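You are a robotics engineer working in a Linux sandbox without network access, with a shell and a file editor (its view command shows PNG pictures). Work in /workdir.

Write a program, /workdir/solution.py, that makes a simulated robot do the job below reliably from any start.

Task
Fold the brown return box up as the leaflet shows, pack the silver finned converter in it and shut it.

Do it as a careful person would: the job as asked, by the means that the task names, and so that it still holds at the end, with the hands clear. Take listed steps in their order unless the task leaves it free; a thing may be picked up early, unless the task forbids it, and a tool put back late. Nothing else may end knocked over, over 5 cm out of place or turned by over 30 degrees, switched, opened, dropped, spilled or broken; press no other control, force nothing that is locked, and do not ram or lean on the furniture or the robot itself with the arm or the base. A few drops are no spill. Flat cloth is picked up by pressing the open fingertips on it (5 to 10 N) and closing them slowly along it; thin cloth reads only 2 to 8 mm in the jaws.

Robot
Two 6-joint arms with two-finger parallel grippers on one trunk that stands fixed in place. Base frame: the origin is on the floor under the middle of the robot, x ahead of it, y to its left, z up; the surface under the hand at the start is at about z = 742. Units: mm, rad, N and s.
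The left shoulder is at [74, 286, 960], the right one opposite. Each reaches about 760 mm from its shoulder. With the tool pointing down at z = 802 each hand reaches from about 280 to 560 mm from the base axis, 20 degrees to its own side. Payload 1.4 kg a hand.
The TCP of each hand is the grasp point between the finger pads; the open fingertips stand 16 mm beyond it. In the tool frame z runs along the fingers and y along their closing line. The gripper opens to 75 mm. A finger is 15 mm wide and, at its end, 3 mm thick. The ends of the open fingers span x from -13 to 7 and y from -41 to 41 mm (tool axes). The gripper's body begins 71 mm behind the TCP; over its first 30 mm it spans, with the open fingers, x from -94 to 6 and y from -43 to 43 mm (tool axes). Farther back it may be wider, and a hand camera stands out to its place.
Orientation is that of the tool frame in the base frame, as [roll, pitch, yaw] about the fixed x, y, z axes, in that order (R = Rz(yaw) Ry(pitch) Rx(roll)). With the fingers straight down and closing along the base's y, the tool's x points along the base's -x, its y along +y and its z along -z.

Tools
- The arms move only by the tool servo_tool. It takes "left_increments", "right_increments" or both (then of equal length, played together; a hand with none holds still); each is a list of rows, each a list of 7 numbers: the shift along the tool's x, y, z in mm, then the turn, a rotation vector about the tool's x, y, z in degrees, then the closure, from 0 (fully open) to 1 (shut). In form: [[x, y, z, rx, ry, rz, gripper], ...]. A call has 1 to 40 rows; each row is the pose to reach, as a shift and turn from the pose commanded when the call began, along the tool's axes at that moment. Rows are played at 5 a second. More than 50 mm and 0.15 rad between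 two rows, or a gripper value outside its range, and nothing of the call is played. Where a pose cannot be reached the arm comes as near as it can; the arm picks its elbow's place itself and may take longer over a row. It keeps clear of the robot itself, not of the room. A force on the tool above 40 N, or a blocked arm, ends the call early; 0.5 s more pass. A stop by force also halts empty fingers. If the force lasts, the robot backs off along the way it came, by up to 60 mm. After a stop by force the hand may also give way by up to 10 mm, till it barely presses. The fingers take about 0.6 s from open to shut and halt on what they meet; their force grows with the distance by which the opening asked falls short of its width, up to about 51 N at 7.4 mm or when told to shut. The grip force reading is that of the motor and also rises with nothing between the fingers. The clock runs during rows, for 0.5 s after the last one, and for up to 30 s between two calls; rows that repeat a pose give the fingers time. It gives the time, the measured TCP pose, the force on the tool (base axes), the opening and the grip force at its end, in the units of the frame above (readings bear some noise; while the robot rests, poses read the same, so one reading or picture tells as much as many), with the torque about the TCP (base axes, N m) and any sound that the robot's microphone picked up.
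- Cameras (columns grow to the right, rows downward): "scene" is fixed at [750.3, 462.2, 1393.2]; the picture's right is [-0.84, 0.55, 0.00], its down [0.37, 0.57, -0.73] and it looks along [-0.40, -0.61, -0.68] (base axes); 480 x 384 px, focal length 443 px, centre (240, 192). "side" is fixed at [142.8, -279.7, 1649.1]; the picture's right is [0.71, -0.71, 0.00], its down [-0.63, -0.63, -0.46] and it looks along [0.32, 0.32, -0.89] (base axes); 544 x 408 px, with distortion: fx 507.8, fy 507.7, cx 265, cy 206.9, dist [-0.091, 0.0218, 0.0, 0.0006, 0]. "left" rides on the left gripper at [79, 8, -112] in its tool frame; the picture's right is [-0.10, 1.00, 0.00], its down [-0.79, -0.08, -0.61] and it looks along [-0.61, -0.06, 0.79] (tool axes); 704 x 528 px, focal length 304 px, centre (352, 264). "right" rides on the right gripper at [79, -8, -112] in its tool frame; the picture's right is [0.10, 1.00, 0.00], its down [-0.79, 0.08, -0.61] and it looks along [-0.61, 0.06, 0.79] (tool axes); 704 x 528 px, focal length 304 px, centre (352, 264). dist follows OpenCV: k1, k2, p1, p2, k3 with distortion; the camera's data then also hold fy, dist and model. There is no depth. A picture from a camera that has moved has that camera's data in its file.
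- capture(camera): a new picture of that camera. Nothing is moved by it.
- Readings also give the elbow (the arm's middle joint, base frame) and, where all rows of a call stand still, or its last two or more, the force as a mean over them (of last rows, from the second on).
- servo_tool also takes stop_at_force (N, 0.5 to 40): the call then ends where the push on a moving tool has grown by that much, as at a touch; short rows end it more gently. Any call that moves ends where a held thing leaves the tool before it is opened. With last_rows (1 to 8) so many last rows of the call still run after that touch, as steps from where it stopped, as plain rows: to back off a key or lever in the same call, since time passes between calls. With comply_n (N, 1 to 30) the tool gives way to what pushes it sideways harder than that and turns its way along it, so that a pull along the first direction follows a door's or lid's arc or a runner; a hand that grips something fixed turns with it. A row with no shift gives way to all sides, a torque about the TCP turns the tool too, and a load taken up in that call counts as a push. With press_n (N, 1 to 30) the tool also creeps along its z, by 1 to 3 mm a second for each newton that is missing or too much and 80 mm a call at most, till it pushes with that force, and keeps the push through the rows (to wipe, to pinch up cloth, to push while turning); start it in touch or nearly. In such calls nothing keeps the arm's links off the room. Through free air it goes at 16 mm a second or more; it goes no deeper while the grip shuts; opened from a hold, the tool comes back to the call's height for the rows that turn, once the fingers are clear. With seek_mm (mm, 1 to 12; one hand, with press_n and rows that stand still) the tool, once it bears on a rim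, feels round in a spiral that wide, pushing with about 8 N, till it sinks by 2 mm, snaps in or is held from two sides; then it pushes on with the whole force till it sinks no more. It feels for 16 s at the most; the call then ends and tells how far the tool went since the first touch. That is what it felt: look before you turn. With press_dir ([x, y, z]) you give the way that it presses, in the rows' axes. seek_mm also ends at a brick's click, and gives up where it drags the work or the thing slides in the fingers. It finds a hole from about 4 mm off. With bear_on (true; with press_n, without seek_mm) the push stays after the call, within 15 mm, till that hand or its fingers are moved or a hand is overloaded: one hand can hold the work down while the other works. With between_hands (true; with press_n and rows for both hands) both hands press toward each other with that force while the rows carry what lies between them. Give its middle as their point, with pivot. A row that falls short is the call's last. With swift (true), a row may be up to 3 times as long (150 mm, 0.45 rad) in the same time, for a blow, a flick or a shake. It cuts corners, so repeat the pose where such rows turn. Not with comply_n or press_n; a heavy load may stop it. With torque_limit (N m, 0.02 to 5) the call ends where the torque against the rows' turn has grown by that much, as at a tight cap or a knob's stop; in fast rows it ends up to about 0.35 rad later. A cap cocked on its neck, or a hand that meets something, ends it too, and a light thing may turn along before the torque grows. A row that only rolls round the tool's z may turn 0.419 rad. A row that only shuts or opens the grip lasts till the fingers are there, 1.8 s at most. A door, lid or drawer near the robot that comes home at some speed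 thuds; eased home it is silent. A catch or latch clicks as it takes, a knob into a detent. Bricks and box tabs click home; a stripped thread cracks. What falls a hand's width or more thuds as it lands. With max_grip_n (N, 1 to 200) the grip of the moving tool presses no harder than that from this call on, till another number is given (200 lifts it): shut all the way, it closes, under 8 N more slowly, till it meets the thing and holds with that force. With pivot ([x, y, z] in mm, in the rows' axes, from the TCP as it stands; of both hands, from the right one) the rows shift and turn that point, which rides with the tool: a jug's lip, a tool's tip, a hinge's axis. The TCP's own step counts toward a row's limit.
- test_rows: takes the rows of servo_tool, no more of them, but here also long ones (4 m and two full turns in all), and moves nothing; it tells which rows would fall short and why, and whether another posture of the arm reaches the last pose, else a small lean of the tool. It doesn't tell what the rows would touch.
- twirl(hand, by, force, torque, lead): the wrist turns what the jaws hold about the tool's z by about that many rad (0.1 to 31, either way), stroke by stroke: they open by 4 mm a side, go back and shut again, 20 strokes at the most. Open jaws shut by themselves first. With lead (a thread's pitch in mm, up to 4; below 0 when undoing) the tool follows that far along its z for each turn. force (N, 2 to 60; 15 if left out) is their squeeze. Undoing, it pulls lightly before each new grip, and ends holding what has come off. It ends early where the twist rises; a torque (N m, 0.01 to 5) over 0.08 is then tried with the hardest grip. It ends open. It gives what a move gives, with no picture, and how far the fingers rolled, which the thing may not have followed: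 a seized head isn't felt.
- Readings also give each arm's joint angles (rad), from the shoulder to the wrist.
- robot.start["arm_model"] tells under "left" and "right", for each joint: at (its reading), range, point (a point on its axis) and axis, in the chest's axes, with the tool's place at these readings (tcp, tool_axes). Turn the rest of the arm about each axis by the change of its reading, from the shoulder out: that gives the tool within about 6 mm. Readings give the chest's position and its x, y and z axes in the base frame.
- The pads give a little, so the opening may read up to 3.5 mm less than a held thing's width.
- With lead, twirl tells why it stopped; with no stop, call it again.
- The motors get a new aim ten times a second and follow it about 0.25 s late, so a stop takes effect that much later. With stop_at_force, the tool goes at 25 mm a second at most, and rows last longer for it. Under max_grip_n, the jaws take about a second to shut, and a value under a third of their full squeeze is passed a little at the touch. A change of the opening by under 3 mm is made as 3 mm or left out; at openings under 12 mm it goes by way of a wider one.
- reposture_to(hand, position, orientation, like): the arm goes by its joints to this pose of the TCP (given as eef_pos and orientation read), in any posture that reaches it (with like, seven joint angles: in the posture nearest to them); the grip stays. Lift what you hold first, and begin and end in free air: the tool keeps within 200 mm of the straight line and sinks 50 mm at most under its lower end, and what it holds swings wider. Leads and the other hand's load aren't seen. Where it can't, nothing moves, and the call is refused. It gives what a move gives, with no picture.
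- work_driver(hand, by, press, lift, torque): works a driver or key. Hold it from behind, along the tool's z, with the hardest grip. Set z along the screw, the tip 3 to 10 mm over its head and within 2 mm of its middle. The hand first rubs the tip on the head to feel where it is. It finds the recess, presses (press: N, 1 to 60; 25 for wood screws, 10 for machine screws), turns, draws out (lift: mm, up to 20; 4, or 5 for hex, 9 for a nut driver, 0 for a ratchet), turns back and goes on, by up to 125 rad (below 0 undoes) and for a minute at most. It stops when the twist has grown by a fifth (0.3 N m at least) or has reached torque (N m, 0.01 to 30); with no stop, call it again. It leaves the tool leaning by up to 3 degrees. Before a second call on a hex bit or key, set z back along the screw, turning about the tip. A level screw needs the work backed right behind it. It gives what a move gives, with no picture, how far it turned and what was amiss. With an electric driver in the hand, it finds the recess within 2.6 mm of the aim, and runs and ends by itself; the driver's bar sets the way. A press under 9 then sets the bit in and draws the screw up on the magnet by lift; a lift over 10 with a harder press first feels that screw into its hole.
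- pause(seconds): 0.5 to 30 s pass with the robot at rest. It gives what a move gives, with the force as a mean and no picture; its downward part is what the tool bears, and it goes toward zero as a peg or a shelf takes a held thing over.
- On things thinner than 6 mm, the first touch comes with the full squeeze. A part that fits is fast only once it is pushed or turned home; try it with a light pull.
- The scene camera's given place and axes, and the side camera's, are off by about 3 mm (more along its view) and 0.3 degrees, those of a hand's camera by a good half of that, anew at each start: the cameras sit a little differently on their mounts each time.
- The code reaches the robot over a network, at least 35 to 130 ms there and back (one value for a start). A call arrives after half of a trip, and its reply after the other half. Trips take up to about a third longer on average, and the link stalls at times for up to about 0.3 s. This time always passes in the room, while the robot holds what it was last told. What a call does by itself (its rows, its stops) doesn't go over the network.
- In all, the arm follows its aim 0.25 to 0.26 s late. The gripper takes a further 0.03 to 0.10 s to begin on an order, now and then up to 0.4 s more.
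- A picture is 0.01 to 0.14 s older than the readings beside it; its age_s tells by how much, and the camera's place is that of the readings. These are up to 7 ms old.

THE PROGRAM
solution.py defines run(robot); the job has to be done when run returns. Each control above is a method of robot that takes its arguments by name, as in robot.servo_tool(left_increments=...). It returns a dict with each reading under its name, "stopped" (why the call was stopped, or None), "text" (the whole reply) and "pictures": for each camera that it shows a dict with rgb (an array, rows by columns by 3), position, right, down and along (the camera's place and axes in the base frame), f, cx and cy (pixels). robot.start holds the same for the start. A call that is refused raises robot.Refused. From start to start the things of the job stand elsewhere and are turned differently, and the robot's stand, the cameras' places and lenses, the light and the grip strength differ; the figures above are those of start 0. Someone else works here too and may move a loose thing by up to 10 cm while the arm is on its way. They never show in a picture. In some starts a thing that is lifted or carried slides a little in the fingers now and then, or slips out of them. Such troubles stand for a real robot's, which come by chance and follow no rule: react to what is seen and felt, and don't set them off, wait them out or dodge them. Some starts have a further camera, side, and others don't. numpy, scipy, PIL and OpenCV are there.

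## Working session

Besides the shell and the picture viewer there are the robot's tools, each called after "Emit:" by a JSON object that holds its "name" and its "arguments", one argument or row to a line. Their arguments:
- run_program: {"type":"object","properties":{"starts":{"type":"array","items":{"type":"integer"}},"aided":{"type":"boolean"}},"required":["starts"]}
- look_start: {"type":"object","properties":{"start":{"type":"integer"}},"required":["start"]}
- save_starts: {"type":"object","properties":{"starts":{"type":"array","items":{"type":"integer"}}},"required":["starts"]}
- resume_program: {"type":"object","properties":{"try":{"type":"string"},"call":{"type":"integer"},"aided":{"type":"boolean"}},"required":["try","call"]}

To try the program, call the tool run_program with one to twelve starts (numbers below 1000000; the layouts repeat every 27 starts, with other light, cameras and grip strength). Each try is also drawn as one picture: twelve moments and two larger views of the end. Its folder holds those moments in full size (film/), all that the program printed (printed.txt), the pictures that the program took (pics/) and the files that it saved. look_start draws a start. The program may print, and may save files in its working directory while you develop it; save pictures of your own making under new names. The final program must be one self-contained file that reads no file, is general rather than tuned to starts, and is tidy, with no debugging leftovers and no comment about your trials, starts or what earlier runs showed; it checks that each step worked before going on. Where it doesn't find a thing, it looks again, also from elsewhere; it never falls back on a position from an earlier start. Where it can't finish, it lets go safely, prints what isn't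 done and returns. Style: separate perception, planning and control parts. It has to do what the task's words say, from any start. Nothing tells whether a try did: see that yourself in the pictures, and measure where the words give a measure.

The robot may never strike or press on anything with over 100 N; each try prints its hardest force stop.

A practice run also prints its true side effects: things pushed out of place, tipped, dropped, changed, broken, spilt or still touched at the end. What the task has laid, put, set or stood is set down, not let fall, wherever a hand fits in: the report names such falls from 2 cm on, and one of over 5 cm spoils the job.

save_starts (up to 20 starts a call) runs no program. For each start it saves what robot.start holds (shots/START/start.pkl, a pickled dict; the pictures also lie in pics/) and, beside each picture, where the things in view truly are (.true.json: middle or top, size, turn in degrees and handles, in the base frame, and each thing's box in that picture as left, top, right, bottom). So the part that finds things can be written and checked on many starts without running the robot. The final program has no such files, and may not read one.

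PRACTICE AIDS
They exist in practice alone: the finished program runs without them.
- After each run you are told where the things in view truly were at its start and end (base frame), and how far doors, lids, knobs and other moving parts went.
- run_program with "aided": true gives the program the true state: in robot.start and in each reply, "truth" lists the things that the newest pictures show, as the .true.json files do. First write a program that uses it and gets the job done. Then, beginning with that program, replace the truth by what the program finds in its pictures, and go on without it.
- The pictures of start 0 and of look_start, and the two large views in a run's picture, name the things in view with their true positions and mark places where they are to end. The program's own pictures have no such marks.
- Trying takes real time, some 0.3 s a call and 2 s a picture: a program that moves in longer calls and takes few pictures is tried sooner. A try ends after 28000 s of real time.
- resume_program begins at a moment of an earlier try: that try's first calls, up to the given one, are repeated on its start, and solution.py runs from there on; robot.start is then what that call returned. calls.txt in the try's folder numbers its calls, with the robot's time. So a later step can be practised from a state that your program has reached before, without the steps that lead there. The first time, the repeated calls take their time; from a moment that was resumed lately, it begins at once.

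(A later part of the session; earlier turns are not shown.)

```bash
cd /workdir; cat src/4_control.py
```

```text
# -------------------------------------------------------------------------------------- control

JOINT_STIFFNESS = np.array([80, 80, 80, 10, 10, 10.0])
LINK_FLEX = 0.06
FULL_GRIP = 200
NEAR_ENOUGH = 45


@dataclass(frozen=True)
class Aim:
    """The fingertips' true pose and opening, and the force that their point `contact` is to put on the work."""

    pose: np.ndarray
    opening: float
    force: np.ndarray = field(default_factory=lambda: np.zeros(3))
    contact: np.ndarray = field(default_factory=lambda: np.zeros(3))

    @property
    def point(self):
        return apply(self.pose, self.contact)

    def moved(self, offset):
        return replace(self, pose=shift(offset) @ self.pose)

    def eased(self, share=0.0):
        return replace(self, force=share * self.force)

    def pushing(self, force):
        return replace(self, force=np.array(force, float))

    def opened(self, opening):
        return replace(self, opening=opening)

    def raised(self, height):
        return self.eased().moved((0, 0, height))

    def drawn_back(self, distance):
        return self.eased().moved(-distance * self.pose[:3, 2])


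@dataclass(frozen=True)
class Stroke:
    """Aims to go through in rows of at most `step` mm and `turn` rad, and rows of rest after the last.

    With `within`, the hand is brought that near to each aim, in so many `tries`, before it goes on."""

    aims: list
    step: float = 30
    rest: int = 1
    turn: float = 0.12
    grip: float = None
    within: float = None
    tries: int = 3


def between(a, b, step, turn):
    gap = pose_gap(b.pose, a.pose)
    count = max(1, int(np.ceil(max(norm(gap[:3]) / step, norm(gap[3:]) / turn))))
    return [Aim(pose(twist(t * gap)[:3, :3] @ a.pose[:3, :3], a.pose[:3, 3] + t * gap[:3]),
                a.opening + t * (b.opening - a.opening), a.force + t * (b.force - a.force), b.contact)
            for t in np.arange(1, count + 1) / count]


class Arm:
    """One arm: its readings, its aim, and the joint command that lies beyond the aim by what the force needs."""

    def __init__(self, start, hand):
        self.hand, self.model = hand, ArmModel(start, hand)
        self.read(start)
        self.aim = Aim(np.eye(4), self.opening)
        self.settle()

    def read(self, reply):
        self.reading, self.opening = read_pose(reply, self.hand), reply[self.hand + "_opening"]
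        self.joints = self.model.chain.solve(self.reading, np.array(reply[self.hand + "_joint angles"])[MOVING_JOINTS])[0]

    def settle(self):
        """Take the measured pose as the commanded one, as the robot does when it stops a call."""
        self.command, self.commanded, self.planned = self.reading, self.joints, self.joints
        self.aim, self.bias = Aim(self.tips(), self.aim.opening), np.zeros(3)

    def recalibrate(self, errors, tips_in_camera):
        self.model.errors = errors
        if tips_in_camera is not None:
            self.model.tips_in_camera = tips_in_camera
        self.aim = replace(self.aim, pose=self.model.tips(self.planned))

    def tips(self):
        return self.model.tips(self.joints - LINK_FLEX * (self.commanded - self.joints))

    def shortfall(self, aim):
        return aim.point - apply(self.tips(), aim.contact)

    def path(self, stroke):
        aims = [replace(self.aim, pose=self.model.tips(self.planned))]
        for aim in stroke.aims:
            aims += between(aims[-1], aim, stroke.step, stroke.turn)
        return aims[1:] + aims[-1:] * stroke.rest

    def swing(self, aim):
        """A path to the aim that is straight in the joints."""
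        goal = self.model.posture(aim.pose, 0.03, NEAR_ENOUGH)
        if goal is None:
            raise Trouble(f"the {self.hand} hand cannot reach there")
        change = goal - self.planned
        return [Aim(self.model.tips(self.planned + t * change), self.aim.opening + t * (aim.opening - self.aim.opening))
                for t in np.linspace(0, 1, int(np.abs(change).max() / 0.1) + 3)[1:]] + [aim] * 2

    def rows(self, path):
        """For each row of the path: its aim, the joints that reach the aim, and the joints to command."""
        chain, planned, before, rows = self.model.chain, self.planned, self.commanded, []
        for aim in path:
            planned = self.model.solve(aim.pose, planned, 0.02, NEAR_ENOUGH)
            if planned is None:
                raise Trouble(f"the {self.hand} hand cannot reach there")
            _, points, axes = chain.frames(planned)
            torque = np.cross(axes, aim.point - points) @ aim.force / 1000
            commanded = np.clip(planned + (1 + LINK_FLEX) * torque / JOINT_STIFFNESS, chain.low + 0.005, chain.high - 0.005)
            gap = pose_gap(chain.tcp(commanded), chain.tcp(before))
            parts = int(max(norm(gap[:3]) / 42, norm(gap[3:]) / 0.13)) + 1
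            rows += [(aim, planned, before + (commanded - before) * (k + 1) / parts) for k in range(parts)]
            before = commanded
        return rows

    def increments(self, rows):
        gaps = [(inv(self.command) @ self.model.chain.tcp(commanded), aim.opening) for aim, _, commanded in rows]
        return [np.r_[T[:3, 3], rotation_vector(T[:3, :3]) / DEG, np.clip(1 - opening / WIDE_OPEN, 0, 1)].tolist() for T, opening in gaps]

    def reached(self, row):
        self.aim, self.planned, self.commanded = row
        self.command = self.model.chain.tcp(self.commanded)


class Slipped(Trouble):
    """What the fingers held has left them."""

    def __init__(self, rest_of_path):
        super().__init__("what the fingers held slipped out")
        self.rest_of_path = rest_of_path


class Rig:
    """Both arms and their cameras."""

    def __init__(self, robot):
        self.robot = robot
        self.arms = {hand: Arm(robot.start, hand) for hand in HANDS}
        self.clicks = 0
        self.adrift = set()

    def read(self, reply):
        for arm in self.arms.values():
            arm.read(reply)
        self.clicks += sum(line.count("click") for line in reply["text"].splitlines() if line.startswith("heard"))

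    def play(self, hand, path, grip=None):
        arm = self.arms[hand]
        rows = arm.rows(path)
        options = {} if grip is None else {"max_grip_n": grip}
        for first in range(0, len(rows), 40):
            batch = rows[first:first + 40]
            try:
                reply = self.robot.servo_tool(**{hand + "_increments": arm.increments(batch)}, **options)
            except self.robot.Refused as refusal:
                raise Trouble(f"the robot refused a move: {refusal}")
            arm.reached(batch[-1])
            self.read(reply)
            if reply["stopped"]:
                for each in self.arms.values():
                    each.settle()
                row = re.search(r"row (\d+).*held thing", reply["stopped"])
                if row:
                    raise Slipped([aim for aim, _, _ in rows[first + int(row[1]) - 1:]])
                raise Trouble(reply["stopped"])
            if "out of reach" in reply["text"]:
                arm.settle()
                self.adrift.add(hand)
                raise Trouble(f"the {hand} hand was kept from its path")

    def play_through(self, hand, path, grip=None):
        """Play the path to its end. Card that gives way in the fingers halts both arms, so both take up their aims again."""
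        other = self.arms[OTHER[hand]]
        for _ in range(5):
            held = other.aim
            try:
                return self.play(hand, path, grip)
            except Slipped as slip:
                path = slip.rest_of_path
                if held.force.any():
                    self.play(other.hand, other.path(Stroke([held.eased(0.5), held])))
        raise Trouble("the card keeps slipping in the fingers")

    def run(self, hand, *strokes):
        arm = self.arms[hand]
        for stroke in strokes:
            if stroke.within is None:
                arm.bias = np.zeros(3)
                self.play_through(hand, arm.path(stroke), stroke.grip)
            else:
                for aim in stroke.aims:
                    self.insist(arm, aim, stroke)

    def insist(self, arm, aim, stroke):
        """What the hand falls short by is added to its command, and kept for the next aim."""
        for _ in range(stroke.tries):
            self.play_through(arm.hand, arm.path(Stroke([aim.moved(arm.bias)], 4, 0, 0.07)))
            shortfall = arm.shortfall(aim)
            if norm(shortfall) < stroke.within:
                return
            arm.bias = arm.bias + 0.8 * shortfall
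            arm.bias *= min(1, 35 / norm(arm.bias))

    def hop(self, hand, aim):
        """Go to the aim through free air."""
        arm = self.arms[hand]
        arm.bias = np.zeros(3)
        if norm(pose_gap(aim.pose, arm.aim.pose) * POSE_WEIGHTS) > 8 or aim.opening != arm.aim.opening:
            self.play_through(hand, arm.swing(aim))

    def regain(self, hand):
        """Give a hand in free air a known command again."""
        arm = self.arms[hand]
        try:
            target = arm.reading
            reply = self.robot.reposture_to(hand=hand, position=target[:3, 3].tolist(),
                                            orientation=Rotation.from_matrix(target[:3, :3]).as_euler("xyz").tolist(),
                                            like=np.insert(arm.joints, 2, 0).tolist())
        except self.robot.Refused:
            return
        arm.settle()
        self.read(reply)
        self.adrift.discard(hand)

    def view(self, hand):
        picture = self.robot.capture(camera=hand)["pictures"][hand]
        model = self.arms[hand].model
        joints = model.chain.solve(camera_pose(picture) @ inv(model.mount), self.arms[hand].joints)[0]
        return View(picture, hand, joints, model.camera(joints))
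```

```bash
cd /workdir; cat src/5_planning.py | head -300
```

```text
# ------------------------------------------------------------------------------------- planning

WORK_CENTRE = np.array([380.0, 80.0, 0.0])
SHELF_FRONT, SHELF_TOP = 165, 850
CONVERTER_WEIGHT = 2.5
HAND_CORNERS = np.array([(x, s * y, z) for s in (1, -1) for x, y, z in
                         [(0, 42, 0), (-94, 50, -66), (-94, 50, -107), (102, 25, -108), (102, 25, -150), (-44, 31, -200)]])


@dataclass(frozen=True)
class Sites:
    """Places on the bench that both hands reach, each turned so that the creases to be folded suit the wrists."""

    sides: np.ndarray
    front: np.ndarray
    right_wing: np.ndarray
    left_wing: np.ndarray
    packing: np.ndarray
    parking: np.ndarray


def choose_sites(strip):
    y_lengthwise = np.clip(92, strip.right + 190, strip.left - 140)
    y = np.clip(62, strip.right + 175, strip.left - 125)
    x_parking = min(strip.back - 62, 560)
    x = min(365, x_parking - 180)
    y_wings = np.clip(-10, strip.right + 110, strip.left - 220)
    places = [(362, y_lengthwise, 0), (x, y, 90), (395, y_wings, 120), (425, y_wings, 92), (x + 5, y, 82),
              (x_parking, strip.right + 47, 0)]
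    return Sites(*np.array(places, float))


def covers(box, place, margin):
    """Whether the flat blank comes within the margin of a place."""
    return norm(apply(box.frame, at_height(EDGE_POINTS, 0))[:, :2] - place[:2], axis=1).min() < margin


def facing(azimuth, tilt):
    """Fingers pointing down and, by the tilt, toward the azimuth, with the camera behind them."""
    return rz(azimuth) @ ry(-tilt) @ DOWN


def spot(frame, point, rotation, opening, force=(0, 0, 0), finger=0, x=0):
    """An aim in a frame's axes, for the pad of one finger (1 or -1) or for the middle between them."""
    contact = np.array([x, finger * opening / 2, 0.0])
    return Aim(frame @ pose(rotation, point - rotation @ contact), opening, frame[:3, :3] @ force, contact)


def lengthwise(box, u, v, z, tilt, opening=0, force=(0, 0), finger=0, skew=0):
    """An aim with the jaws closing along u and the fingers tilted toward +u; the force is along u and z."""
    rotation = rz(skew) @ ry(-tilt) @ rz(-90) @ DOWN
    return spot(box.frame, (u, v, z), rotation, opening, (force[0], 0, force[1]), finger)


def reachable(model, poses, margin=0.06):
    """How many of the poses, from the first on, the hand can go through."""
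    joints = model.posture(poses[0], margin)
    for count, T in enumerate(poses):
        joints = None if joints is None else model.solve(T, joints, margin)
        if joints is None:
            return count
    return len(poses)


def clear_of_shelf(T, margin=20):
    corners = apply(T, HAND_CORNERS)
    return ((corners[:, 0] > SHELF_FRONT + margin) | (corners[:, 2] > SHELF_TOP + margin)).all()


def perch(hand, place, out=165, height=165, opening=0):
    """Where a hand waits beside a place, with its camera looking at it."""
    side = SIDE_OF[hand]
    position = (np.clip(place[0] - 35, 270, 420), place[1] + side * out, TABLE + height)
    return Aim(pose(rx(-side * 20) @ DOWN, position), opening)


def aside(hand, place):
    """Where a hand waits while the other one needs all the room."""
    return Aim(pose(facing(0, 15), (320, place[1] + SIDE_OF[hand] * 300, TABLE + 220)), 0)


def calibration_aims(model, hand, box, count=20):
    """Views of the blank from postures as unlike as may be, in an order that keeps the moves short."""
    random, middle = np.random.default_rng(0), (box.place + WORK_CENTRE) / 2
    outline, found = apply(box.frame, at_height(EDGE_POINTS[::8], 0)), []
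    for _ in range(6000):
        x, y, z, heading, tilt, lean, roll = random.uniform((-70, -100, 85, -50, -10, -25, -100), (70, 100, 170, 50, 55, 25, 100))
        T = pose(rz(heading - SIDE_OF[hand] * 50) @ ry(-tilt) @ rx(lean) @ rz(roll) @ DOWN, (middle[0] + x, middle[1] + y, TABLE + z))
        offsets = apply(T, HAND_CORNERS) - (*box.place[:2], TABLE)
        high_enough = (offsets[:, 2] > np.where(np.abs(offsets[:, 1]) > 170, 150, 80)).all()
        safe = high_enough and offsets[:, 0].max() < 170 and (SIDE_OF[hand] * offsets[:, 1]).min() > -150
        local = apply(inv(T @ inv(FINGERTIPS) @ model.mount), outline)
        sideways, down = (local[:, :2] / np.maximum(local[:, 2:], 1)).T
        in_view = (np.abs(sideways) < 1.05) & (down > -0.78) & ((down < -0.2) | ((down < 0.2) & (np.abs(sideways) > 0.62)))
        if safe and in_view.mean() > 0.55 and clear_of_shelf(T, 45) and len(found) < 6 * count:
            joints = model.posture(T, 0.12)
            if joints is not None:
                found.append((joints * (2, 2, 2, 1, 1, 0.6), Aim(T, WIDE_OPEN)))
    chosen = found[:1]
    while len(chosen) < min(count, len(found)):
        chosen.append(max(found, key=lambda view: min(norm(view[0] - other[0]) for other in chosen)))
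    return [aim for _, aim in sorted(chosen, key=lambda view: view[0][5])]


def drag_strokes(models, box, goal):
    """The hand that slides the flat blank under its fingertips toward the goal, its strokes, and where it gets to."""
    goal = box.at((*goal[:2], box.place[2] + np.clip(wrap(goal[2] - box.place[2]), -45, 45)))
    for u in (0, -30, 30):
        for hand in sorted(HANDS, key=lambda h: -SIDE_OF[h] * box.place[1]):
            heading = np.clip(-SIDE_OF[hand] * 60 + box.place[2], -80, 80) - box.place[2]
            start, end = (spot(b.frame, (u, 0, 3), facing(heading, 0), 70, (0, 0, -15)) for b in (box, goal))
            poses = [start.raised(70).pose, start.pose, end.pose]
            if reachable(models[hand], poses, 0.12) == 3 and all(map(clear_of_shelf, poses)):
                way = end.point - start.point
                pull = 6.3 * way / max(norm(way), 5)
                slide = [start.pushing(start.force + pull / 2), start.pushing(start.force + pull), end.pushing(end.force + pull)]
                return hand, press_strokes(start) + [Stroke(slide, 5, 2, 0.04), Stroke([end], 5, 2), lift_stroke(end)], goal
    raise Trouble("the blank is out of reach")


def press_strokes(aim):
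    return [Stroke([aim.raised(67), aim.raised(11)]), Stroke([aim.eased(), aim.pushing(aim.force * (0, 0, 0.5)), aim], 5)]


def lift_stroke(aim, height=70):
    return Stroke([aim.eased(0.5), aim.eased(), aim.raised(height)], 20, 0)


def hold_on_base(box, hand):
    """The holder also pushes across the base, against the finger that prises the far side."""
    side = SIDE_OF[hand]
    return spot(box.frame, (0, side * 52, 3), facing(-side * 82, 33), 45, (0, -side * 7, -22), x=7)


def hold_on_lid(box, hand):
    side = SIDE_OF[hand]
    return spot(box.frame, (150, side * 72, 3), facing(-side * 70, 33), 40, (0, 0, -15), x=7)


def hold_between_ears(box, hand):
    return lengthwise(box, 34, 12, 5, -44, force=(0, -27))


def hold_on_front_wall(box, hand, force=24):
    return lengthwise(box, -35, -10, 40, 70, force=(0, -force))


def side_strokes(box, hand, firmness):
    """A finger pad prises the side's edge off the bench by friction, if need be, goes under it and sweeps it over."""
    side, width, effort = SIDE_OF[hand], 38, 3.5
    crease, upright = box.frame @ pose(rz(side * 90), (0, side * 81.5, 0)), rz(-side * 90) @ DOWN

    def pad(out, z, force=(0, 0), tilt=4):
        return spot(crease, (out, 0, z), ry(tilt) @ upright, 30, (force[0], 0, force[1]), side)

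    def prised(angle, push):
        c, s = cos_sin(angle)
        lift = min(angle / 14, 1.3) * effort
        return pad((width - 2) * c, width * s, (-push * c - lift * s, -push * s + lift * c + 1.5))

    def swept(angle, load=1.0):
        (c, s), (cd, sd) = cos_sin(angle), cos_sin(max(angle, 60))
        lift = effort * load
        push = lift / np.tan(np.clip(angle + 30, 16, 90) * DEG)
        z = max(1.5 + width * s - 1.5 * c - 8 * sd, 0.5)
        return pad(width * c + 1.5 * s - 8 * cd, z, (-push * c - lift * s, -push * s + lift * c), 30)

    prise = [
        Stroke([pad(48, 70), pad(47, 14)]),
        Stroke([pad(45, 1, (0, -3))], 5),
        Stroke([pad(38, 0, (-2, -3)), pad(37, 0, (-0.4 * firmness, -3)), pad(36, 0, (-0.7 * firmness, -4)), pad(35, 0, (-firmness, -4))], 3),
        Stroke([prised(angle, 0.86 * firmness) for angle in range(0, 37, 3)], 5),
        Stroke([prised(36, 0.4 * firmness), pad(36, 19), pad(48, 16)], 6, 0),
    ]
    return (prise if box.angles[hand + " side"] < 16 else [Stroke([pad(52, 70, tilt=30), pad(50, 16, tilt=30)])]) + [
        Stroke([pad(48, 3, tilt=30), pad(45, 0, (0, -4), 30), pad(34, 0, (-3, -4), 30), pad(32, 0, (-4, -3), 30)], 3),
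        Stroke([swept(angle) for angle in (*range(16, 48, 4), *range(48, 149, 10))], 10, 2),
        Stroke([swept(125, 0), swept(100, 0), pad(10, 43, tilt=30), pad(18, 75, tilt=30)], 12, 0),
    ]


def astride(box, name, angles, point, fingers, camera):
    """The pose of fingertips on both faces of a panel, at a point and along directions of the flat blank."""
    fingers, camera = np.array(fingers, float), np.array(camera, float)
    rotation = np.array([camera, np.cross(fingers, camera), fingers]).T
    return box.folded(angles).panels()[name] @ pose(rotation, (*point, CARD / 2))


def spring_back(angle):
    """Where a crease comes to rest after it has been folded to that angle."""
    return 0.6 * np.sign(angle) * max(abs(angle) - 13, 0)


@dataclass(frozen=True)
class Pinch:
    """Strokes that take a panel by its faces, turn it to `angle` and let it go."""

    take: list
    turn: list
    let_go: list
    angle: float


def plan_pinch(model, grasp, position, now, goal, flips=(1, -1), least_skew=0):
    """A pinch that gets far toward the goal; grasp(angle, flip) is the fingertips' pose on the panel.

    Where the wrist needs it, the jaws come onto the panel askew and wider open; they turn it as they shut."""
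    way, options = np.sign(goal - now), []
    step = 5 * way
    for flip in flips:
        for skew in range(least_skew, 31 + least_skew // 2, 5):
            angles = np.r_[np.arange(now + skew * way, goal, step), goal]
            first = Aim(pose(grasp(angles[0], flip)[:3, :3], position) @ shift((skew / 6, 0, 0)), 40 + skew / 6)
            count = reachable(model, [first.drawn_back(52).pose] + [grasp(a, flip) for a in angles]) - 1
            if count > 0:
                options.append((angles[count - 1] * way - skew, flip, angles[:count], first))
                break
    if not options:
        raise Trouble("a panel is out of reach")
    _, flip, angles, first = max(options, key=lambda option: option[:2])
    rest = spring_back(angles[-1])
    held = [Aim(grasp(a, flip), 0) for a in angles]
    back = [Aim(grasp(a, flip), 0) for a in np.r_[np.arange(angles[-1], rest, -1.4 * step), rest]]
    loose = back[-1].opened(20)
    return Pinch([Stroke([first.drawn_back(52), first.drawn_back(2)], 15), Stroke([held[0].opened(14), held[0]], 8, 2)],
                 [Stroke(held, 8, 2)], [Stroke(back + [loose] * 3 + [loose.drawn_back(55).opened(24)], 12, 0)], angles[-1])


def ear_pinch(model, box, name, goal, wall_angle, lean=0):
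    wall, side, end = PANELS[name][0], SIDE_OF[name.split()[0]], 1 if "back" in name else -1
    c, s = cos_sin(lean)

    def grasp(angle, flip, wall_angle=wall_angle):
        point = (end * (79 + lean / 4.5), side * (98.5 + lean / 4.5))
        return astride(box, name, {wall: wall_angle, name: angle}, point, (end * s, -side * c, 0), (-end * flip * c, -flip * side * s, 0))

    now = box.angles[name]
    return plan_pinch(model, grasp, grasp(now, 1, box.angles[wall])[:3, 3], now, goal)


def wing_pinch(model, box, name):
    side, (c, s) = SIDE_OF[name.split()[0]], cos_sin(25)

    def grasp(angle, flip):
        return astride(box, name, {name: angle}, (144, side * 100), (-c, -side * s, 0), (flip * s, -flip * side * c, 0))

    now = box.angles[name]
    return plan_pinch(model, grasp, grasp(now, 1)[:3, 3], now, 160, (1,), 35 if side > 0 and now < 20 else 0)


def flap_pinch(model, box):
    """The lid is lowered as the flap comes up, which spares the wrist."""
    raised = box.angles["back wall"]

    def grasp(angle, flip):
        angles = {"back wall": np.interp(angle, (0, 40, 100), (raised, raised - 2, 8)), "flap": angle}
        return astride(box, "flap", angles, (188, 40), (-1, 0, 0), (0, flip, 0))

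    now = box.angles["flap"]
    return plan_pinch(model, grasp, astride(box, "flap", {}, (188, 40), (-1, 0, 0), (0, 1, 0))[:3, 3], now, 140, (1,))


def wing_squeeze_strokes(box, name):
    """Open jaws astride the lid sweep the wing down onto it and squeeze the crease; the last stroke lets go."""
    side, lid = SIDE_OF[name.split()[0]], box.panels()["lid"]
    skew, outside, over = (0, -38, 16) if side > 0 else (15, -28, 30)

    def jaws(inward, opening, low=0, back=0, push=0, dip=5):
        rotation = ry(-dip) @ rz(skew) @ np.array([[0, 0, -1], [1, 0, 0], [0, -1, 0]])
        position = np.array([137, side * (77 - inward), low + opening / 2]) - back * rotation[:, 2]
        return Aim(lid @ pose(rotation, position), opening, -side * push * lid[:3, 1])

    return [
        Stroke([jaws(outside, 60, -26, 75), jaws(outside, 60, -26), jaws(outside, 28, -8)], 10, 2),
        Stroke([jaws(outside + 20, 28, -7), jaws(outside + 32, 24, -2, push=1.5)], 5),
        Stroke([jaws(over, 21, 1, push=2.5)], 5, 2),
        Stroke([jaws(over, 0, 5, dip=0)], 5, 5),
        Stroke([jaws(over, 22)] * 2 + [jaws(over - 10, 60, -14)] * 2 + [jaws(over - 10, 60, -14, 85)], 12),
    ]


def carry_by_side(models, box, goal):
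    """The hand and the pinch on a side wall that slide the box farthest toward the goal, and where it gets to."""
    way = np.r_[goal[:2] - box.place[:2], wrap(goal[2] - box.place[2])]
    count = int(max(norm(way[:2]) / 25, abs(way[2]) / 10)) + 1
    boxes, options = [box.at(box.place + way * k / count) for k in range(count + 1)], []
    for hand in HANDS:
        for wall, side in (("left side", 1), ("right side", -1)):
            for flip in (1, -1):
                def grasp(b, angle=78, up=0):
                    return astride(b, wall, {wall: angle}, (0, side * (99.5 + up)), (0, -side, 0), (-flip, 0, 0))

                first = Aim(pose(grasp(box)[:3, :3], grasp(box, box.angles[wall] + 3)[:3, 3]), 36)
                poses = [first.drawn_back(55).pose] + [grasp(b, up=2) for b in boxes]
                reached = min(reachable(models[hand], poses), sum(np.cumprod([clear_of_shelf(T) for T in poses]))) - 1
                if box.angles[wall] > 45 and reached > 1:
                    loose = Aim(grasp(boxes[reached - 1], 75), 20)
                    take = [Stroke([first.drawn_back(55), first.drawn_back(2)]), Stroke([Aim(grasp(box, 76), 14), Aim(grasp(box), 0)], 8, 2)]
                    slide = [Stroke([Aim(T, 0) for T in poses[1:reached + 1]], 10, 2, 0.08)]
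                    let_go = [Stroke([loose] * 3 + [loose.drawn_back(55).opened(24)], 12, 0)]
```

```bash
cd /workdir; sed -n 300,500p src/5_planning.py
```

```text
                    let_go = [Stroke([loose] * 3 + [loose.drawn_back(55).opened(24)], 12, 0)]
                    options.append(((reached, hand, side, flip), Pinch(take, slide, let_go, 78), boxes[reached - 1]))
    if not options:
        raise Trouble("the box's sides are out of reach")
    rank, pinch, end = max(options, key=lambda option: option[0])
    return rank[1], pinch, end


FRONT_LINE = 12


def panel_in_box(name, angles):
    """The pose of a panel in the box's own frame."""
    box = Box(np.zeros(3)).folded(angles)
    return inv(box.frame) @ box.panels()[name]


def inner_wall_frame(wall, top, inner):
    return panel_in_box("inner wall", {"front wall": wall, "wall top": top, "inner wall": inner})


def front_lift_strokes(box, firmness):
    """A finger pad prises the three front panels off the bench by friction on their edge and lifts them."""
    def pad(u, z, force=(0, 0)):
        return lengthwise(box, u, FRONT_LINE, z, 6, 40, force, -1)

    def lifted(t):
        inner = min(12, 0.3 * t)
        u, _, z = apply(inner_wall_frame(0.4 * t, 0.6 * t - inner, inner), (-129, 0, 0))
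        return pad(u + 2, z, (np.interp(z, (15, 50), (firmness, 5)), np.interp(z, (0, 10, 30), (1, 2, 1.5))))

    return [
        Stroke([pad(-139, 70), pad(-138, 14)]),
        Stroke([pad(-136, 1, (0, -3))], 5),
        Stroke([pad(-129, 0, (2, -3)), pad(-128, 0, (0.4 * firmness, -3)), pad(-127, 0, (0.7 * firmness, -4)), pad(-127, 0, (firmness, -4))], 3),
        Stroke([lifted(t) for t in range(0, 25, 2)], 5),
        Stroke([lifted(t) for t in range(26, 61, 3)], 5),
        Stroke([pad(-95, 54, (3.5, 1)), pad(-60, 62, (3, 0))], 5),
        Stroke([pad(-95, 52), pad(-125, 52), pad(-155, 50), pad(-160, 100)], 8, 0),
    ]


def behind_inner_wall(box, wall, bend, tilt, opening, force, radius):
    """The nearer finger's back on the inner wall, which is bent by `bend` from the front wall."""
    top = np.interp(bend, (0, 20, 70, 150, 180), (0, 10, 58, 72, 90))
    frame = inner_wall_frame(wall, top, bend - top)
    u, _, z = apply(frame, (-94 - radius, 0, 0)) - np.interp(wall + bend, (120, 200), (3, 0)) * (ry(-tilt) @ (1, 0, 0))
    return lengthwise(box, u, FRONT_LINE, z, tilt, opening, force * frame[(0, 2), 2], 1)


def front_bend_strokes(box):
    """Stand the front wall against the ears and crease its top, then let it spring back."""
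    def finger(u, z, force=(0, 0), opening=34):
        return lengthwise(box, u, FRONT_LINE, z, 32, opening, force, 1)

    def under(radius, angle, force=(0, 0)):
        c, s = cos_sin(angle)
        return finger(-49 - radius * c, max(radius * s, 12), force, 34 if radius < 70 else 14)

    def behind(*values):
        return behind_inner_wall(box, *values, 25)

    wall = min(box.angles["front wall"], 50)
    bends = ((15, 32, 34, 4), (35, 32, 36, 5.5), (55, 32, 38, 6), (72, 30, 39, 7), (85, 30, 39, 8))
    return [
        Stroke([finger(-155, 90, opening=14), under(108, wall - 12), under(91, wall - 14), under(76, wall - 8),
                under(68, wall + 1, (2, 1)), under(66, max(wall + 5, 47), (2.5, 1))], 8),
        Stroke([behind(angle, 10, 32, 34, 2.6) for angle in range(62, 87, 6)], 6),
        Stroke([behind(92, *bend) for bend in bends], within=2, tries=2),
        Stroke([behind(90, 60, 32, 40, 2), behind(75, 45, 32, 40, 0), finger(-60, 68), finger(-100, 66), finger(-110, 100)], 8),
    ]


def front_roll_strokes(box):
    """Roll the inner wall over the ears, then draw it to the front wall between the jaws."""
    def behind(*values):
        return behind_inner_wall(box, *values, 28)

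    def jaws(u, z, opening, up):
        return lengthwise(box, u, FRONT_LINE, z, 0, opening, (0, up), -1)

    rising = [behind(wall, bend, 32, 42, force) for wall, bend, force in ((40, 40, 0), (46, 44, 0), (58, 52, 1), (70, 60, 2))]
    rolls = ((80, 68, 32, 42, 3), (85, 76, 32, 42, 4), (87, 90, 28, 42, 7), (88, 104, 20, 40, 8), (88, 120, 10, 36, 8))
    if box.angles["wall top"] + box.angles["inner wall"] > 80:
        rolls = rolls[2:]
        rising = [behind(*rolls[0]).eased().moved(box.frame[:3, :3] @ (u, 0, z)) for u, z in ((-45, 10), (0, 4))]
    return [
        Stroke([rising[0].moved(box.frame[:3, :3] @ (-20, 0, 40))] + rising, 6),
        Stroke([behind(*roll) for roll in rolls], within=2, tries=2),
        Stroke([jaws(-51.5, 8, 29, -5)], 4),
        Stroke([jaws(-51, 7, 20, -2), jaws(-51, 9, 14, 1)], 1),
    ]


def on_front_wall(box, z, opening, up=0, v=0):
    """Jaws astride the doubled front wall."""
    return lengthwise(box, -45.7, v, z, 0, opening, (0, up))


def tab_strokes(box, grip):
    """Take the doubled wall lightly and slide down it: the finger inside drags the tabs into their slots."""
    def jaws(z, opening, up):
        return on_front_wall(box, z, opening, up, FRONT_LINE)

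    return [Stroke([jaws(8, 15, 3), jaws(20, 15, 4)], 3, grip=FULL_GRIP), Stroke([jaws(18, 0, 0)], 2, 5, grip=grip),
            Stroke([jaws(18 - k, 0, -2.1 * k) for k in range(1, 14)], rest=2), Stroke([jaws(5, 0, -push) for push in (18, 9, 0)])]


def pitched(box, aim, angle):
    """The aim of the hand on the front wall that tips the box up on that wall's foot."""
    foot = box.frame @ shift((-50.5, 0, 0))
    return Aim(foot @ pose(ry(-angle)) @ inv(foot) @ aim.pose, aim.opening)


def lid_raise_strokes(box):
    """Shut fingers go under the lid while the box is tipped, and then swing the back wall up with it."""
    def tip(u, z, tilt, force=(0, 0)):
        return lengthwise(box, u, 0, z, -tilt, 0, force, skew=np.interp(u, (60, 160), (0, 18)))

    def under(radius, angle, force=0):
        c, s = cos_sin(angle)
        return tip(49 + radius * c, 1.5 + radius * s, np.interp(angle, (20, 70), (56, 45)), (-force * s, force * c))

    reach = [Stroke([tip(235, 90, 56), tip(232, 18, 56)]),
             Stroke([under(135, 6), under(132, 14, 1), under(130, 20, 1)], 8)]
    swing = [Stroke([under(np.interp(angle, (20, 60), (130, 115)), angle, 1.4) for angle in range(25, 81, 5)], 10),
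             Stroke([under(115, angle, 1.6) for angle in (85, 90, 95, 100)], 10, 2),
             Stroke([under(115, angle) for angle in range(90, 29, -10)] + [tip(215, 60, 50), tip(215, 150, 45)], 15)]
    return reach, swing


def on_lid(box, wall, lid, force, radius=56, tilt=45):
    """Shut fingers on the lid's outer face."""
    frame = panel_in_box("lid", {"back wall": wall, "lid": lid})
    u, _, z = apply(frame, (87 + radius, 0, -2))
    return lengthwise(box, u, 10, z, -tilt, 0, force * frame[(0, 2), 2], skew=np.interp(wall + lid, (40, 100), (25, 10)))


def lid_over_strokes(box):
    """Stand the back wall up and bring the lid half way over, so that its wings enter the box."""
    return [
        Stroke([lengthwise(box, u, 10, z, -56, skew=25) for u, z in ((195, 85), (185, 20), (155, 18))], 12),
        Stroke([on_lid(box, wall, 0, 1.5, np.interp(wall, (20, 70), (68, 58)), np.interp(wall, (20, 70), (56, 45))) for wall in range(15, 91, 5)], 10),
        Stroke([on_lid(box, 90, lid, np.interp(lid, (0, 12), (1.8, 3))) for lid in range(0, 46, 5)], 6),
    ]


def tuck_strokes(box):
    """Strokes for each hand in turn: the left lowers the lid while the right guides the flap behind the front wall."""
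    def tip(u, z, tilt, force=0):
        return lengthwise(box, u, 0, z, tilt, 0, (force, 0))

    flush = lengthwise(box, -31, -10, 41, 72, force=(0, -8))
    return [
        ("right", Stroke([tip(-45, 55, 68), tip(-80, 55, 50), tip(-80, 52, 15)], 10)),
        ("left", Stroke([on_lid(box, 90, lid, 3) for lid in (55, 63)], within=1.5)),
        ("right", Stroke([tip(-62, 49, 15)], within=2, tries=2)),
        ("right", Stroke([tip(-48, 46, 15, 1.5), tip(-36, 44, 22, 3)], within=1.5)),
        ("left", Stroke([on_lid(box, 90, lid, 3.5) for lid in (70, 77)], within=1.5)),
        ("right", Stroke([tip(-60, 60, 30), tip(-100, 90, 35)], 8)),
        ("right", Stroke([flush.raised(34), flush.raised(17)])),
        ("right", Stroke([flush.eased(), flush.eased(0.6), flush], 4, 2)),
        ("left", Stroke([on_lid(box, 90, 90, 0).raised(height) for height in (18, 70)], 5)),
        ("right", Stroke([flush.eased(), flush.raised(14), flush.raised(50)], 3)),
    ]


@dataclass(frozen=True)
class Carry:
    """The hand that carries the converter, and its aims: on the converter where it lies, on the way, and at the goal."""

    hand: str
    take: Aim
    way: list
    put: Aim


def plan_carry(models, start, turning_point, goal, floor=0.0, height=15.0):
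    """The most upright grip that takes the converter low over the bench to a point with room to turn it,
    from there at `height` to the goal, and down onto the floor; None if there is no such grip."""
    least = wrap(goal[2] - start[2], 180)
    for tilt in (0, 10, 20, 28, -10, -20):
        for hand in HANDS[::-1]:
            for flip in (0, 180):
                grip = rz(flip) @ (9 * np.tan(tilt * DEG), 0, 3 + abs(tilt) / 14)
                for turn in (least, least - np.copysign(180, least)):
                    def held(position, share, z):
                        frame = shift((0, 0, z)) @ on_table((*position[:2], start[2] + share * turn))
                        return Aim(frame @ pose(facing(flip, tilt), grip), 0, np.array([0, 0, CONVERTER_WEIGHT]))

                    take, put = held(start, 0, 0).eased(), held(goal, 1, floor).pushing((0, 0, -3))
                    way = [held(start, 0, 15), *(held(turning_point, share, 15) for share in np.linspace(0, 1, 7)),
                           held(turning_point, 1, height), held(goal, 1, height)]
                    poses = [aim.pose for aim in (take.raised(67), take, *way, put, put.raised(70))]
                    if reachable(models[hand], poses, 0.08) == len(poses) and all(map(clear_of_shelf, poses)):
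                        return Carry(hand, take, way, put)
    return None
```

```bash
cd /workdir; cat src/1_head.py; sed -n 1,130p src/2_models.py
```

```text
"""Fold the brown return box, pack the silver finned converter in it and shut it.

The parts of this file, in their order:
  geometry    poses and rotations
  models      the arms' kinematics and the shape of the box
  perception  finding the box, the free strip and the converter in the hand cameras' pictures
  control     moving the soft arms to true poses, with forces fed forward
  planning    where the work is done, and the aims that the fingers go through
  the job     the steps, each checked before the next one begins

Lengths are in mm and forces in N. Angles are in degrees, except those of the joints.
"""
import re
from dataclasses import dataclass, field, replace
from functools import partial

import cv2
import numpy as np
from numpy.linalg import inv, norm
from scipy.ndimage import map_coordinates
from scipy.spatial.transform import Rotation

TABLE = 740.0
HANDS = ("left", "right")
SIDE_OF = {"left": 1, "right": -1}
OTHER = {"left": "right", "right": "left"}
WIDE_OPEN = 75.0
DEG = np.pi / 180


class Trouble(Exception):
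    """Something went wrong that a new look and a new attempt may put right."""


# ------------------------------------------------------------------------------------- geometry

def pose(rotation, position=(0, 0, 0)):
    T = np.eye(4)
    T[:3, :3], T[:3, 3] = rotation, position
    return T


def shift(position):
    return pose(np.eye(3), position)


def rodrigues(axis, radians):
    x, y, z = axis
    K = np.array([[0, -z, y], [z, 0, -x], [-y, x, 0]])
    return np.eye(3) + np.sin(radians) * K + (1 - np.cos(radians)) * K @ K


def rx(angle):
    return rodrigues((1, 0, 0), angle * DEG)


def ry(angle):
    return rodrigues((0, 1, 0), angle * DEG)


def rz(angle):
    return rodrigues((0, 0, 1), angle * DEG)


def cos_sin(angle):
    return np.cos(angle * DEG), np.sin(angle * DEG)


def wrap(angle, period=360):
    return (angle + period / 2) % period - period / 2


def rotation_vector(R):
    w = np.array([R[2, 1] - R[1, 2], R[0, 2] - R[2, 0], R[1, 0] - R[0, 1]]) / 2
    sin, cos = norm(w), (np.trace(R) - 1) / 2
    if cos < -0.9:
        return Rotation.from_matrix(R).as_rotvec()
    return w if sin < 1e-9 else w / sin * np.arctan2(sin, cos)


def nearest_rotation(M):
    U, _, V = np.linalg.svd(M)
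    return U @ V


def twist(x):
    """The pose of a shift x[:3] and a rotation vector x[3:]."""
    return pose(Rotation.from_rotvec(x[3:]).as_matrix(), x[:3])


def apply(T, points):
    return np.asarray(points, float) @ T[:3, :3].T + T[:3, 3]


def pose_gap(A, B):
    """The shift and the rotation vector that take B to A, in base axes."""
    return np.r_[A[:3, 3] - B[:3, 3], rotation_vector(A[:3, :3] @ B[:3, :3].T)]


def on_table(place):
    """The frame of something that lies on the table at a place (x, y, yaw)."""
    return pose(rz(place[2]), (place[0], place[1], TABLE))


def place_of(T):
    return np.array([T[0, 3], T[1, 3], np.arctan2(T[1, 0], T[0, 0]) / DEG])


def near(a, b, distance, angle):
    """Whether two places are within that distance and angle of each other."""
    return norm(np.subtract(a[:2], b[:2])) < distance and abs(wrap(a[2] - b[2])) < angle


def gauss_newton(residuals, x, sigma, noise, rounds=4):
    """Robust least squares with a prior of zero mean and spread sigma; gives x and its information matrix."""
    for _ in range(rounds):
        r = residuals(x)
        J = np.array([(residuals(x + 1e-3 * step) - r) / 1e-3 for step in np.diag(sigma)]).T
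        weight = 1 / (noise ** 2 + r ** 2)
        H = J.T @ (J * weight[:, None]) + np.eye(len(x))
        x = x - sigma * np.linalg.solve(H, J.T @ (weight * r) + x / sigma)
    return x, H / np.outer(sigma, sigma)


# --------------------------------------------------------------------------------------- models

DOWN = np.diag([-1.0, 1.0, -1.0])
FINGERTIPS = shift((0, 0, 16))
MOVING_JOINTS = [0, 1, 3, 4, 5, 6]
LEAST_ELBOW_BEND = 0.33
POSE_WEIGHTS = np.array([1, 1, 1, 200, 200, 200.0])


def read_pose(reply, hand):
    return pose(Rotation.from_euler("xyz", reply[hand + "_orientation"]).as_matrix(), reply[hand + "_eef_pos"])


def camera_pose(picture):
    axes = np.array([picture["right"], picture["down"], picture["along"]]).T
    return pose(nearest_rotation(axes), picture["position"])


def camera_mount(side):
    axes = [[-0.0978 * side, -0.7869, -0.6093], [0.9952, -0.0773 * side, -0.0596 * side], [0, -0.6123, 0.7906]]
    return pose(nearest_rotation(np.array(axes)), (79.05, 7.6 * side, -112.15))


class Chain:
    """An arm's kinematics as the robot itself reckons them."""

    def __init__(self, start, hand):
        model = start["arm_model"][hand]
        chest = pose(np.array(start["chest axes"]).T, start["chest position"])
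        self.rest = np.array(model["at"])[MOVING_JOINTS]
        self.low, self.high = np.array(model["range"])[MOVING_JOINTS].T
        self.low[2] = max(self.low[2], LEAST_ELBOW_BEND)
        self.points = apply(chest, model["point"])[MOVING_JOINTS]
        axes = np.array(model["axis"])[MOVING_JOINTS] @ chest[:3, :3].T
        self.axes = axes / norm(axes, axis=1)[:, None]
        self.tool = chest @ pose(nearest_rotation(np.array(model["tool_axes"]).T), model["tcp"])

    def frames(self, joints):
        """The TCP's pose, and a point on each joint's axis and its direction."""
        R, t, points, axes = np.eye(3), np.zeros(3), [], []
        for point, axis, turn in zip(self.points, self.axes, joints - self.rest):
            points.append(R @ point + t)
            axes.append(R @ axis)
            R = R @ rodrigues(axis, turn)
            t = points[-1] - R @ point
        return pose(R, t) @ self.tool, np.array(points), np.array(axes)

    def tcp(self, joints):
        return self.frames(joints)[0]

    def solve(self, target, joints, margin=-0.1, frames=None):
        """Joint angles near the given ones that reach the target, and how far they fall short of it."""
        low, high = self.low + margin, self.high - margin
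        joints = np.clip(joints, low, high)
        for _ in range(40):
            T, points, axes = (frames or self.frames)(joints)
            gap = pose_gap(target, T) * POSE_WEIGHTS
            if norm(gap) < 0.03:
                break
            J = np.vstack([np.cross(axes, T[:3, 3] - points).T, axes.T]) * POSE_WEIGHTS[:, None]
            step = np.linalg.solve(J.T @ J + 25 * np.eye(6), J.T @ gap)
            blocked = np.where(step > 0, joints >= high, joints <= low)
            if blocked.any():
                J[:, blocked] = 0
                step = np.linalg.solve(J.T @ J + 400 * np.eye(6), J.T @ gap)
                if norm(step) < 1e-4:
                    break
            joints = np.clip(joints + step / max(1, np.abs(step).max() / 0.4), low, high)
        return joints, norm(gap)


class ArmModel:
    """Where a hand's camera and fingertips truly are at given joint readings.

    The errors are, in this order: joint offsets, the pose of the arm's foot, the pose of the camera
    on its mount, joint gains and the lengths of the two long links."""

    SPREAD = np.r_[[3 * DEG] * 6, 8, 8, 4, [0.7 * DEG] * 3, 1.5, 1.5, 3, [0.3 * DEG] * 3, [0.4 * DEG] * 6, 1, 1]
    USUAL = np.array([0.7, 0.7, 1.4, 0.8, 1.5, 0.0])

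    def __init__(self, start, hand):
        self.chain = Chain(start, hand)
        self.mount = camera_mount(SIDE_OF[hand])
        self.errors = np.zeros(len(self.SPREAD))
        self.tips_in_camera = inv(self.mount) @ FINGERTIPS

    def camera_frames(self, joints, errors):
        T, points, axes = self.chain.frames(joints + errors[:6] + errors[18:24] * (joints - self.USUAL))
        links = np.diff(points[1:4], axis=0)
        T[:3, 3] += errors[24:] @ (links / norm(links, axis=1)[:, None])
        foot = shift((400, 0, TABLE)) @ twist(errors[6:12]) @ shift((-400, 0, -TABLE))
        return foot @ T @ self.mount @ twist(errors[12:18]), points, axes

    def camera(self, joints, errors=None):
        return self.camera_frames(joints, self.errors if errors is None else errors)[0]

    def frames(self, joints):
        T, points, axes = self.camera_frames(joints, self.errors)
        return T @ self.tips_in_camera, points, axes

    def tips(self, joints):
        return self.frames(joints)[0]

    def solve(self, target, joints, margin, tolerance=0.5):
        """The joint readings at which the fingertips are at the target, or None."""
        joints, short = self.chain.solve(target, joints, margin, self.frames)
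        return joints if short < tolerance else None

    def posture(self, target, margin, tolerance=0.5):
        """The same, with no regard to where the arm is now."""
        for roll in (0, -1.6, 1.6):
            joints = self.solve(target, np.array([0, 0.9, 1.0, 1.0, 1.57, roll]), margin, tolerance)
            if joints is not None:
                return joints
        return None


# The box's frame: the origin is under the middle of the base, u runs from the front wall to the
# back wall and v to the left. Outlines are those of the flat blank and run anticlockwise.
CARD = 3.0


def flipped(outline):
    return [(u, -v) for u, v in outline[::-1]]


def mirrored(half):
    return half + flipped(half)
```

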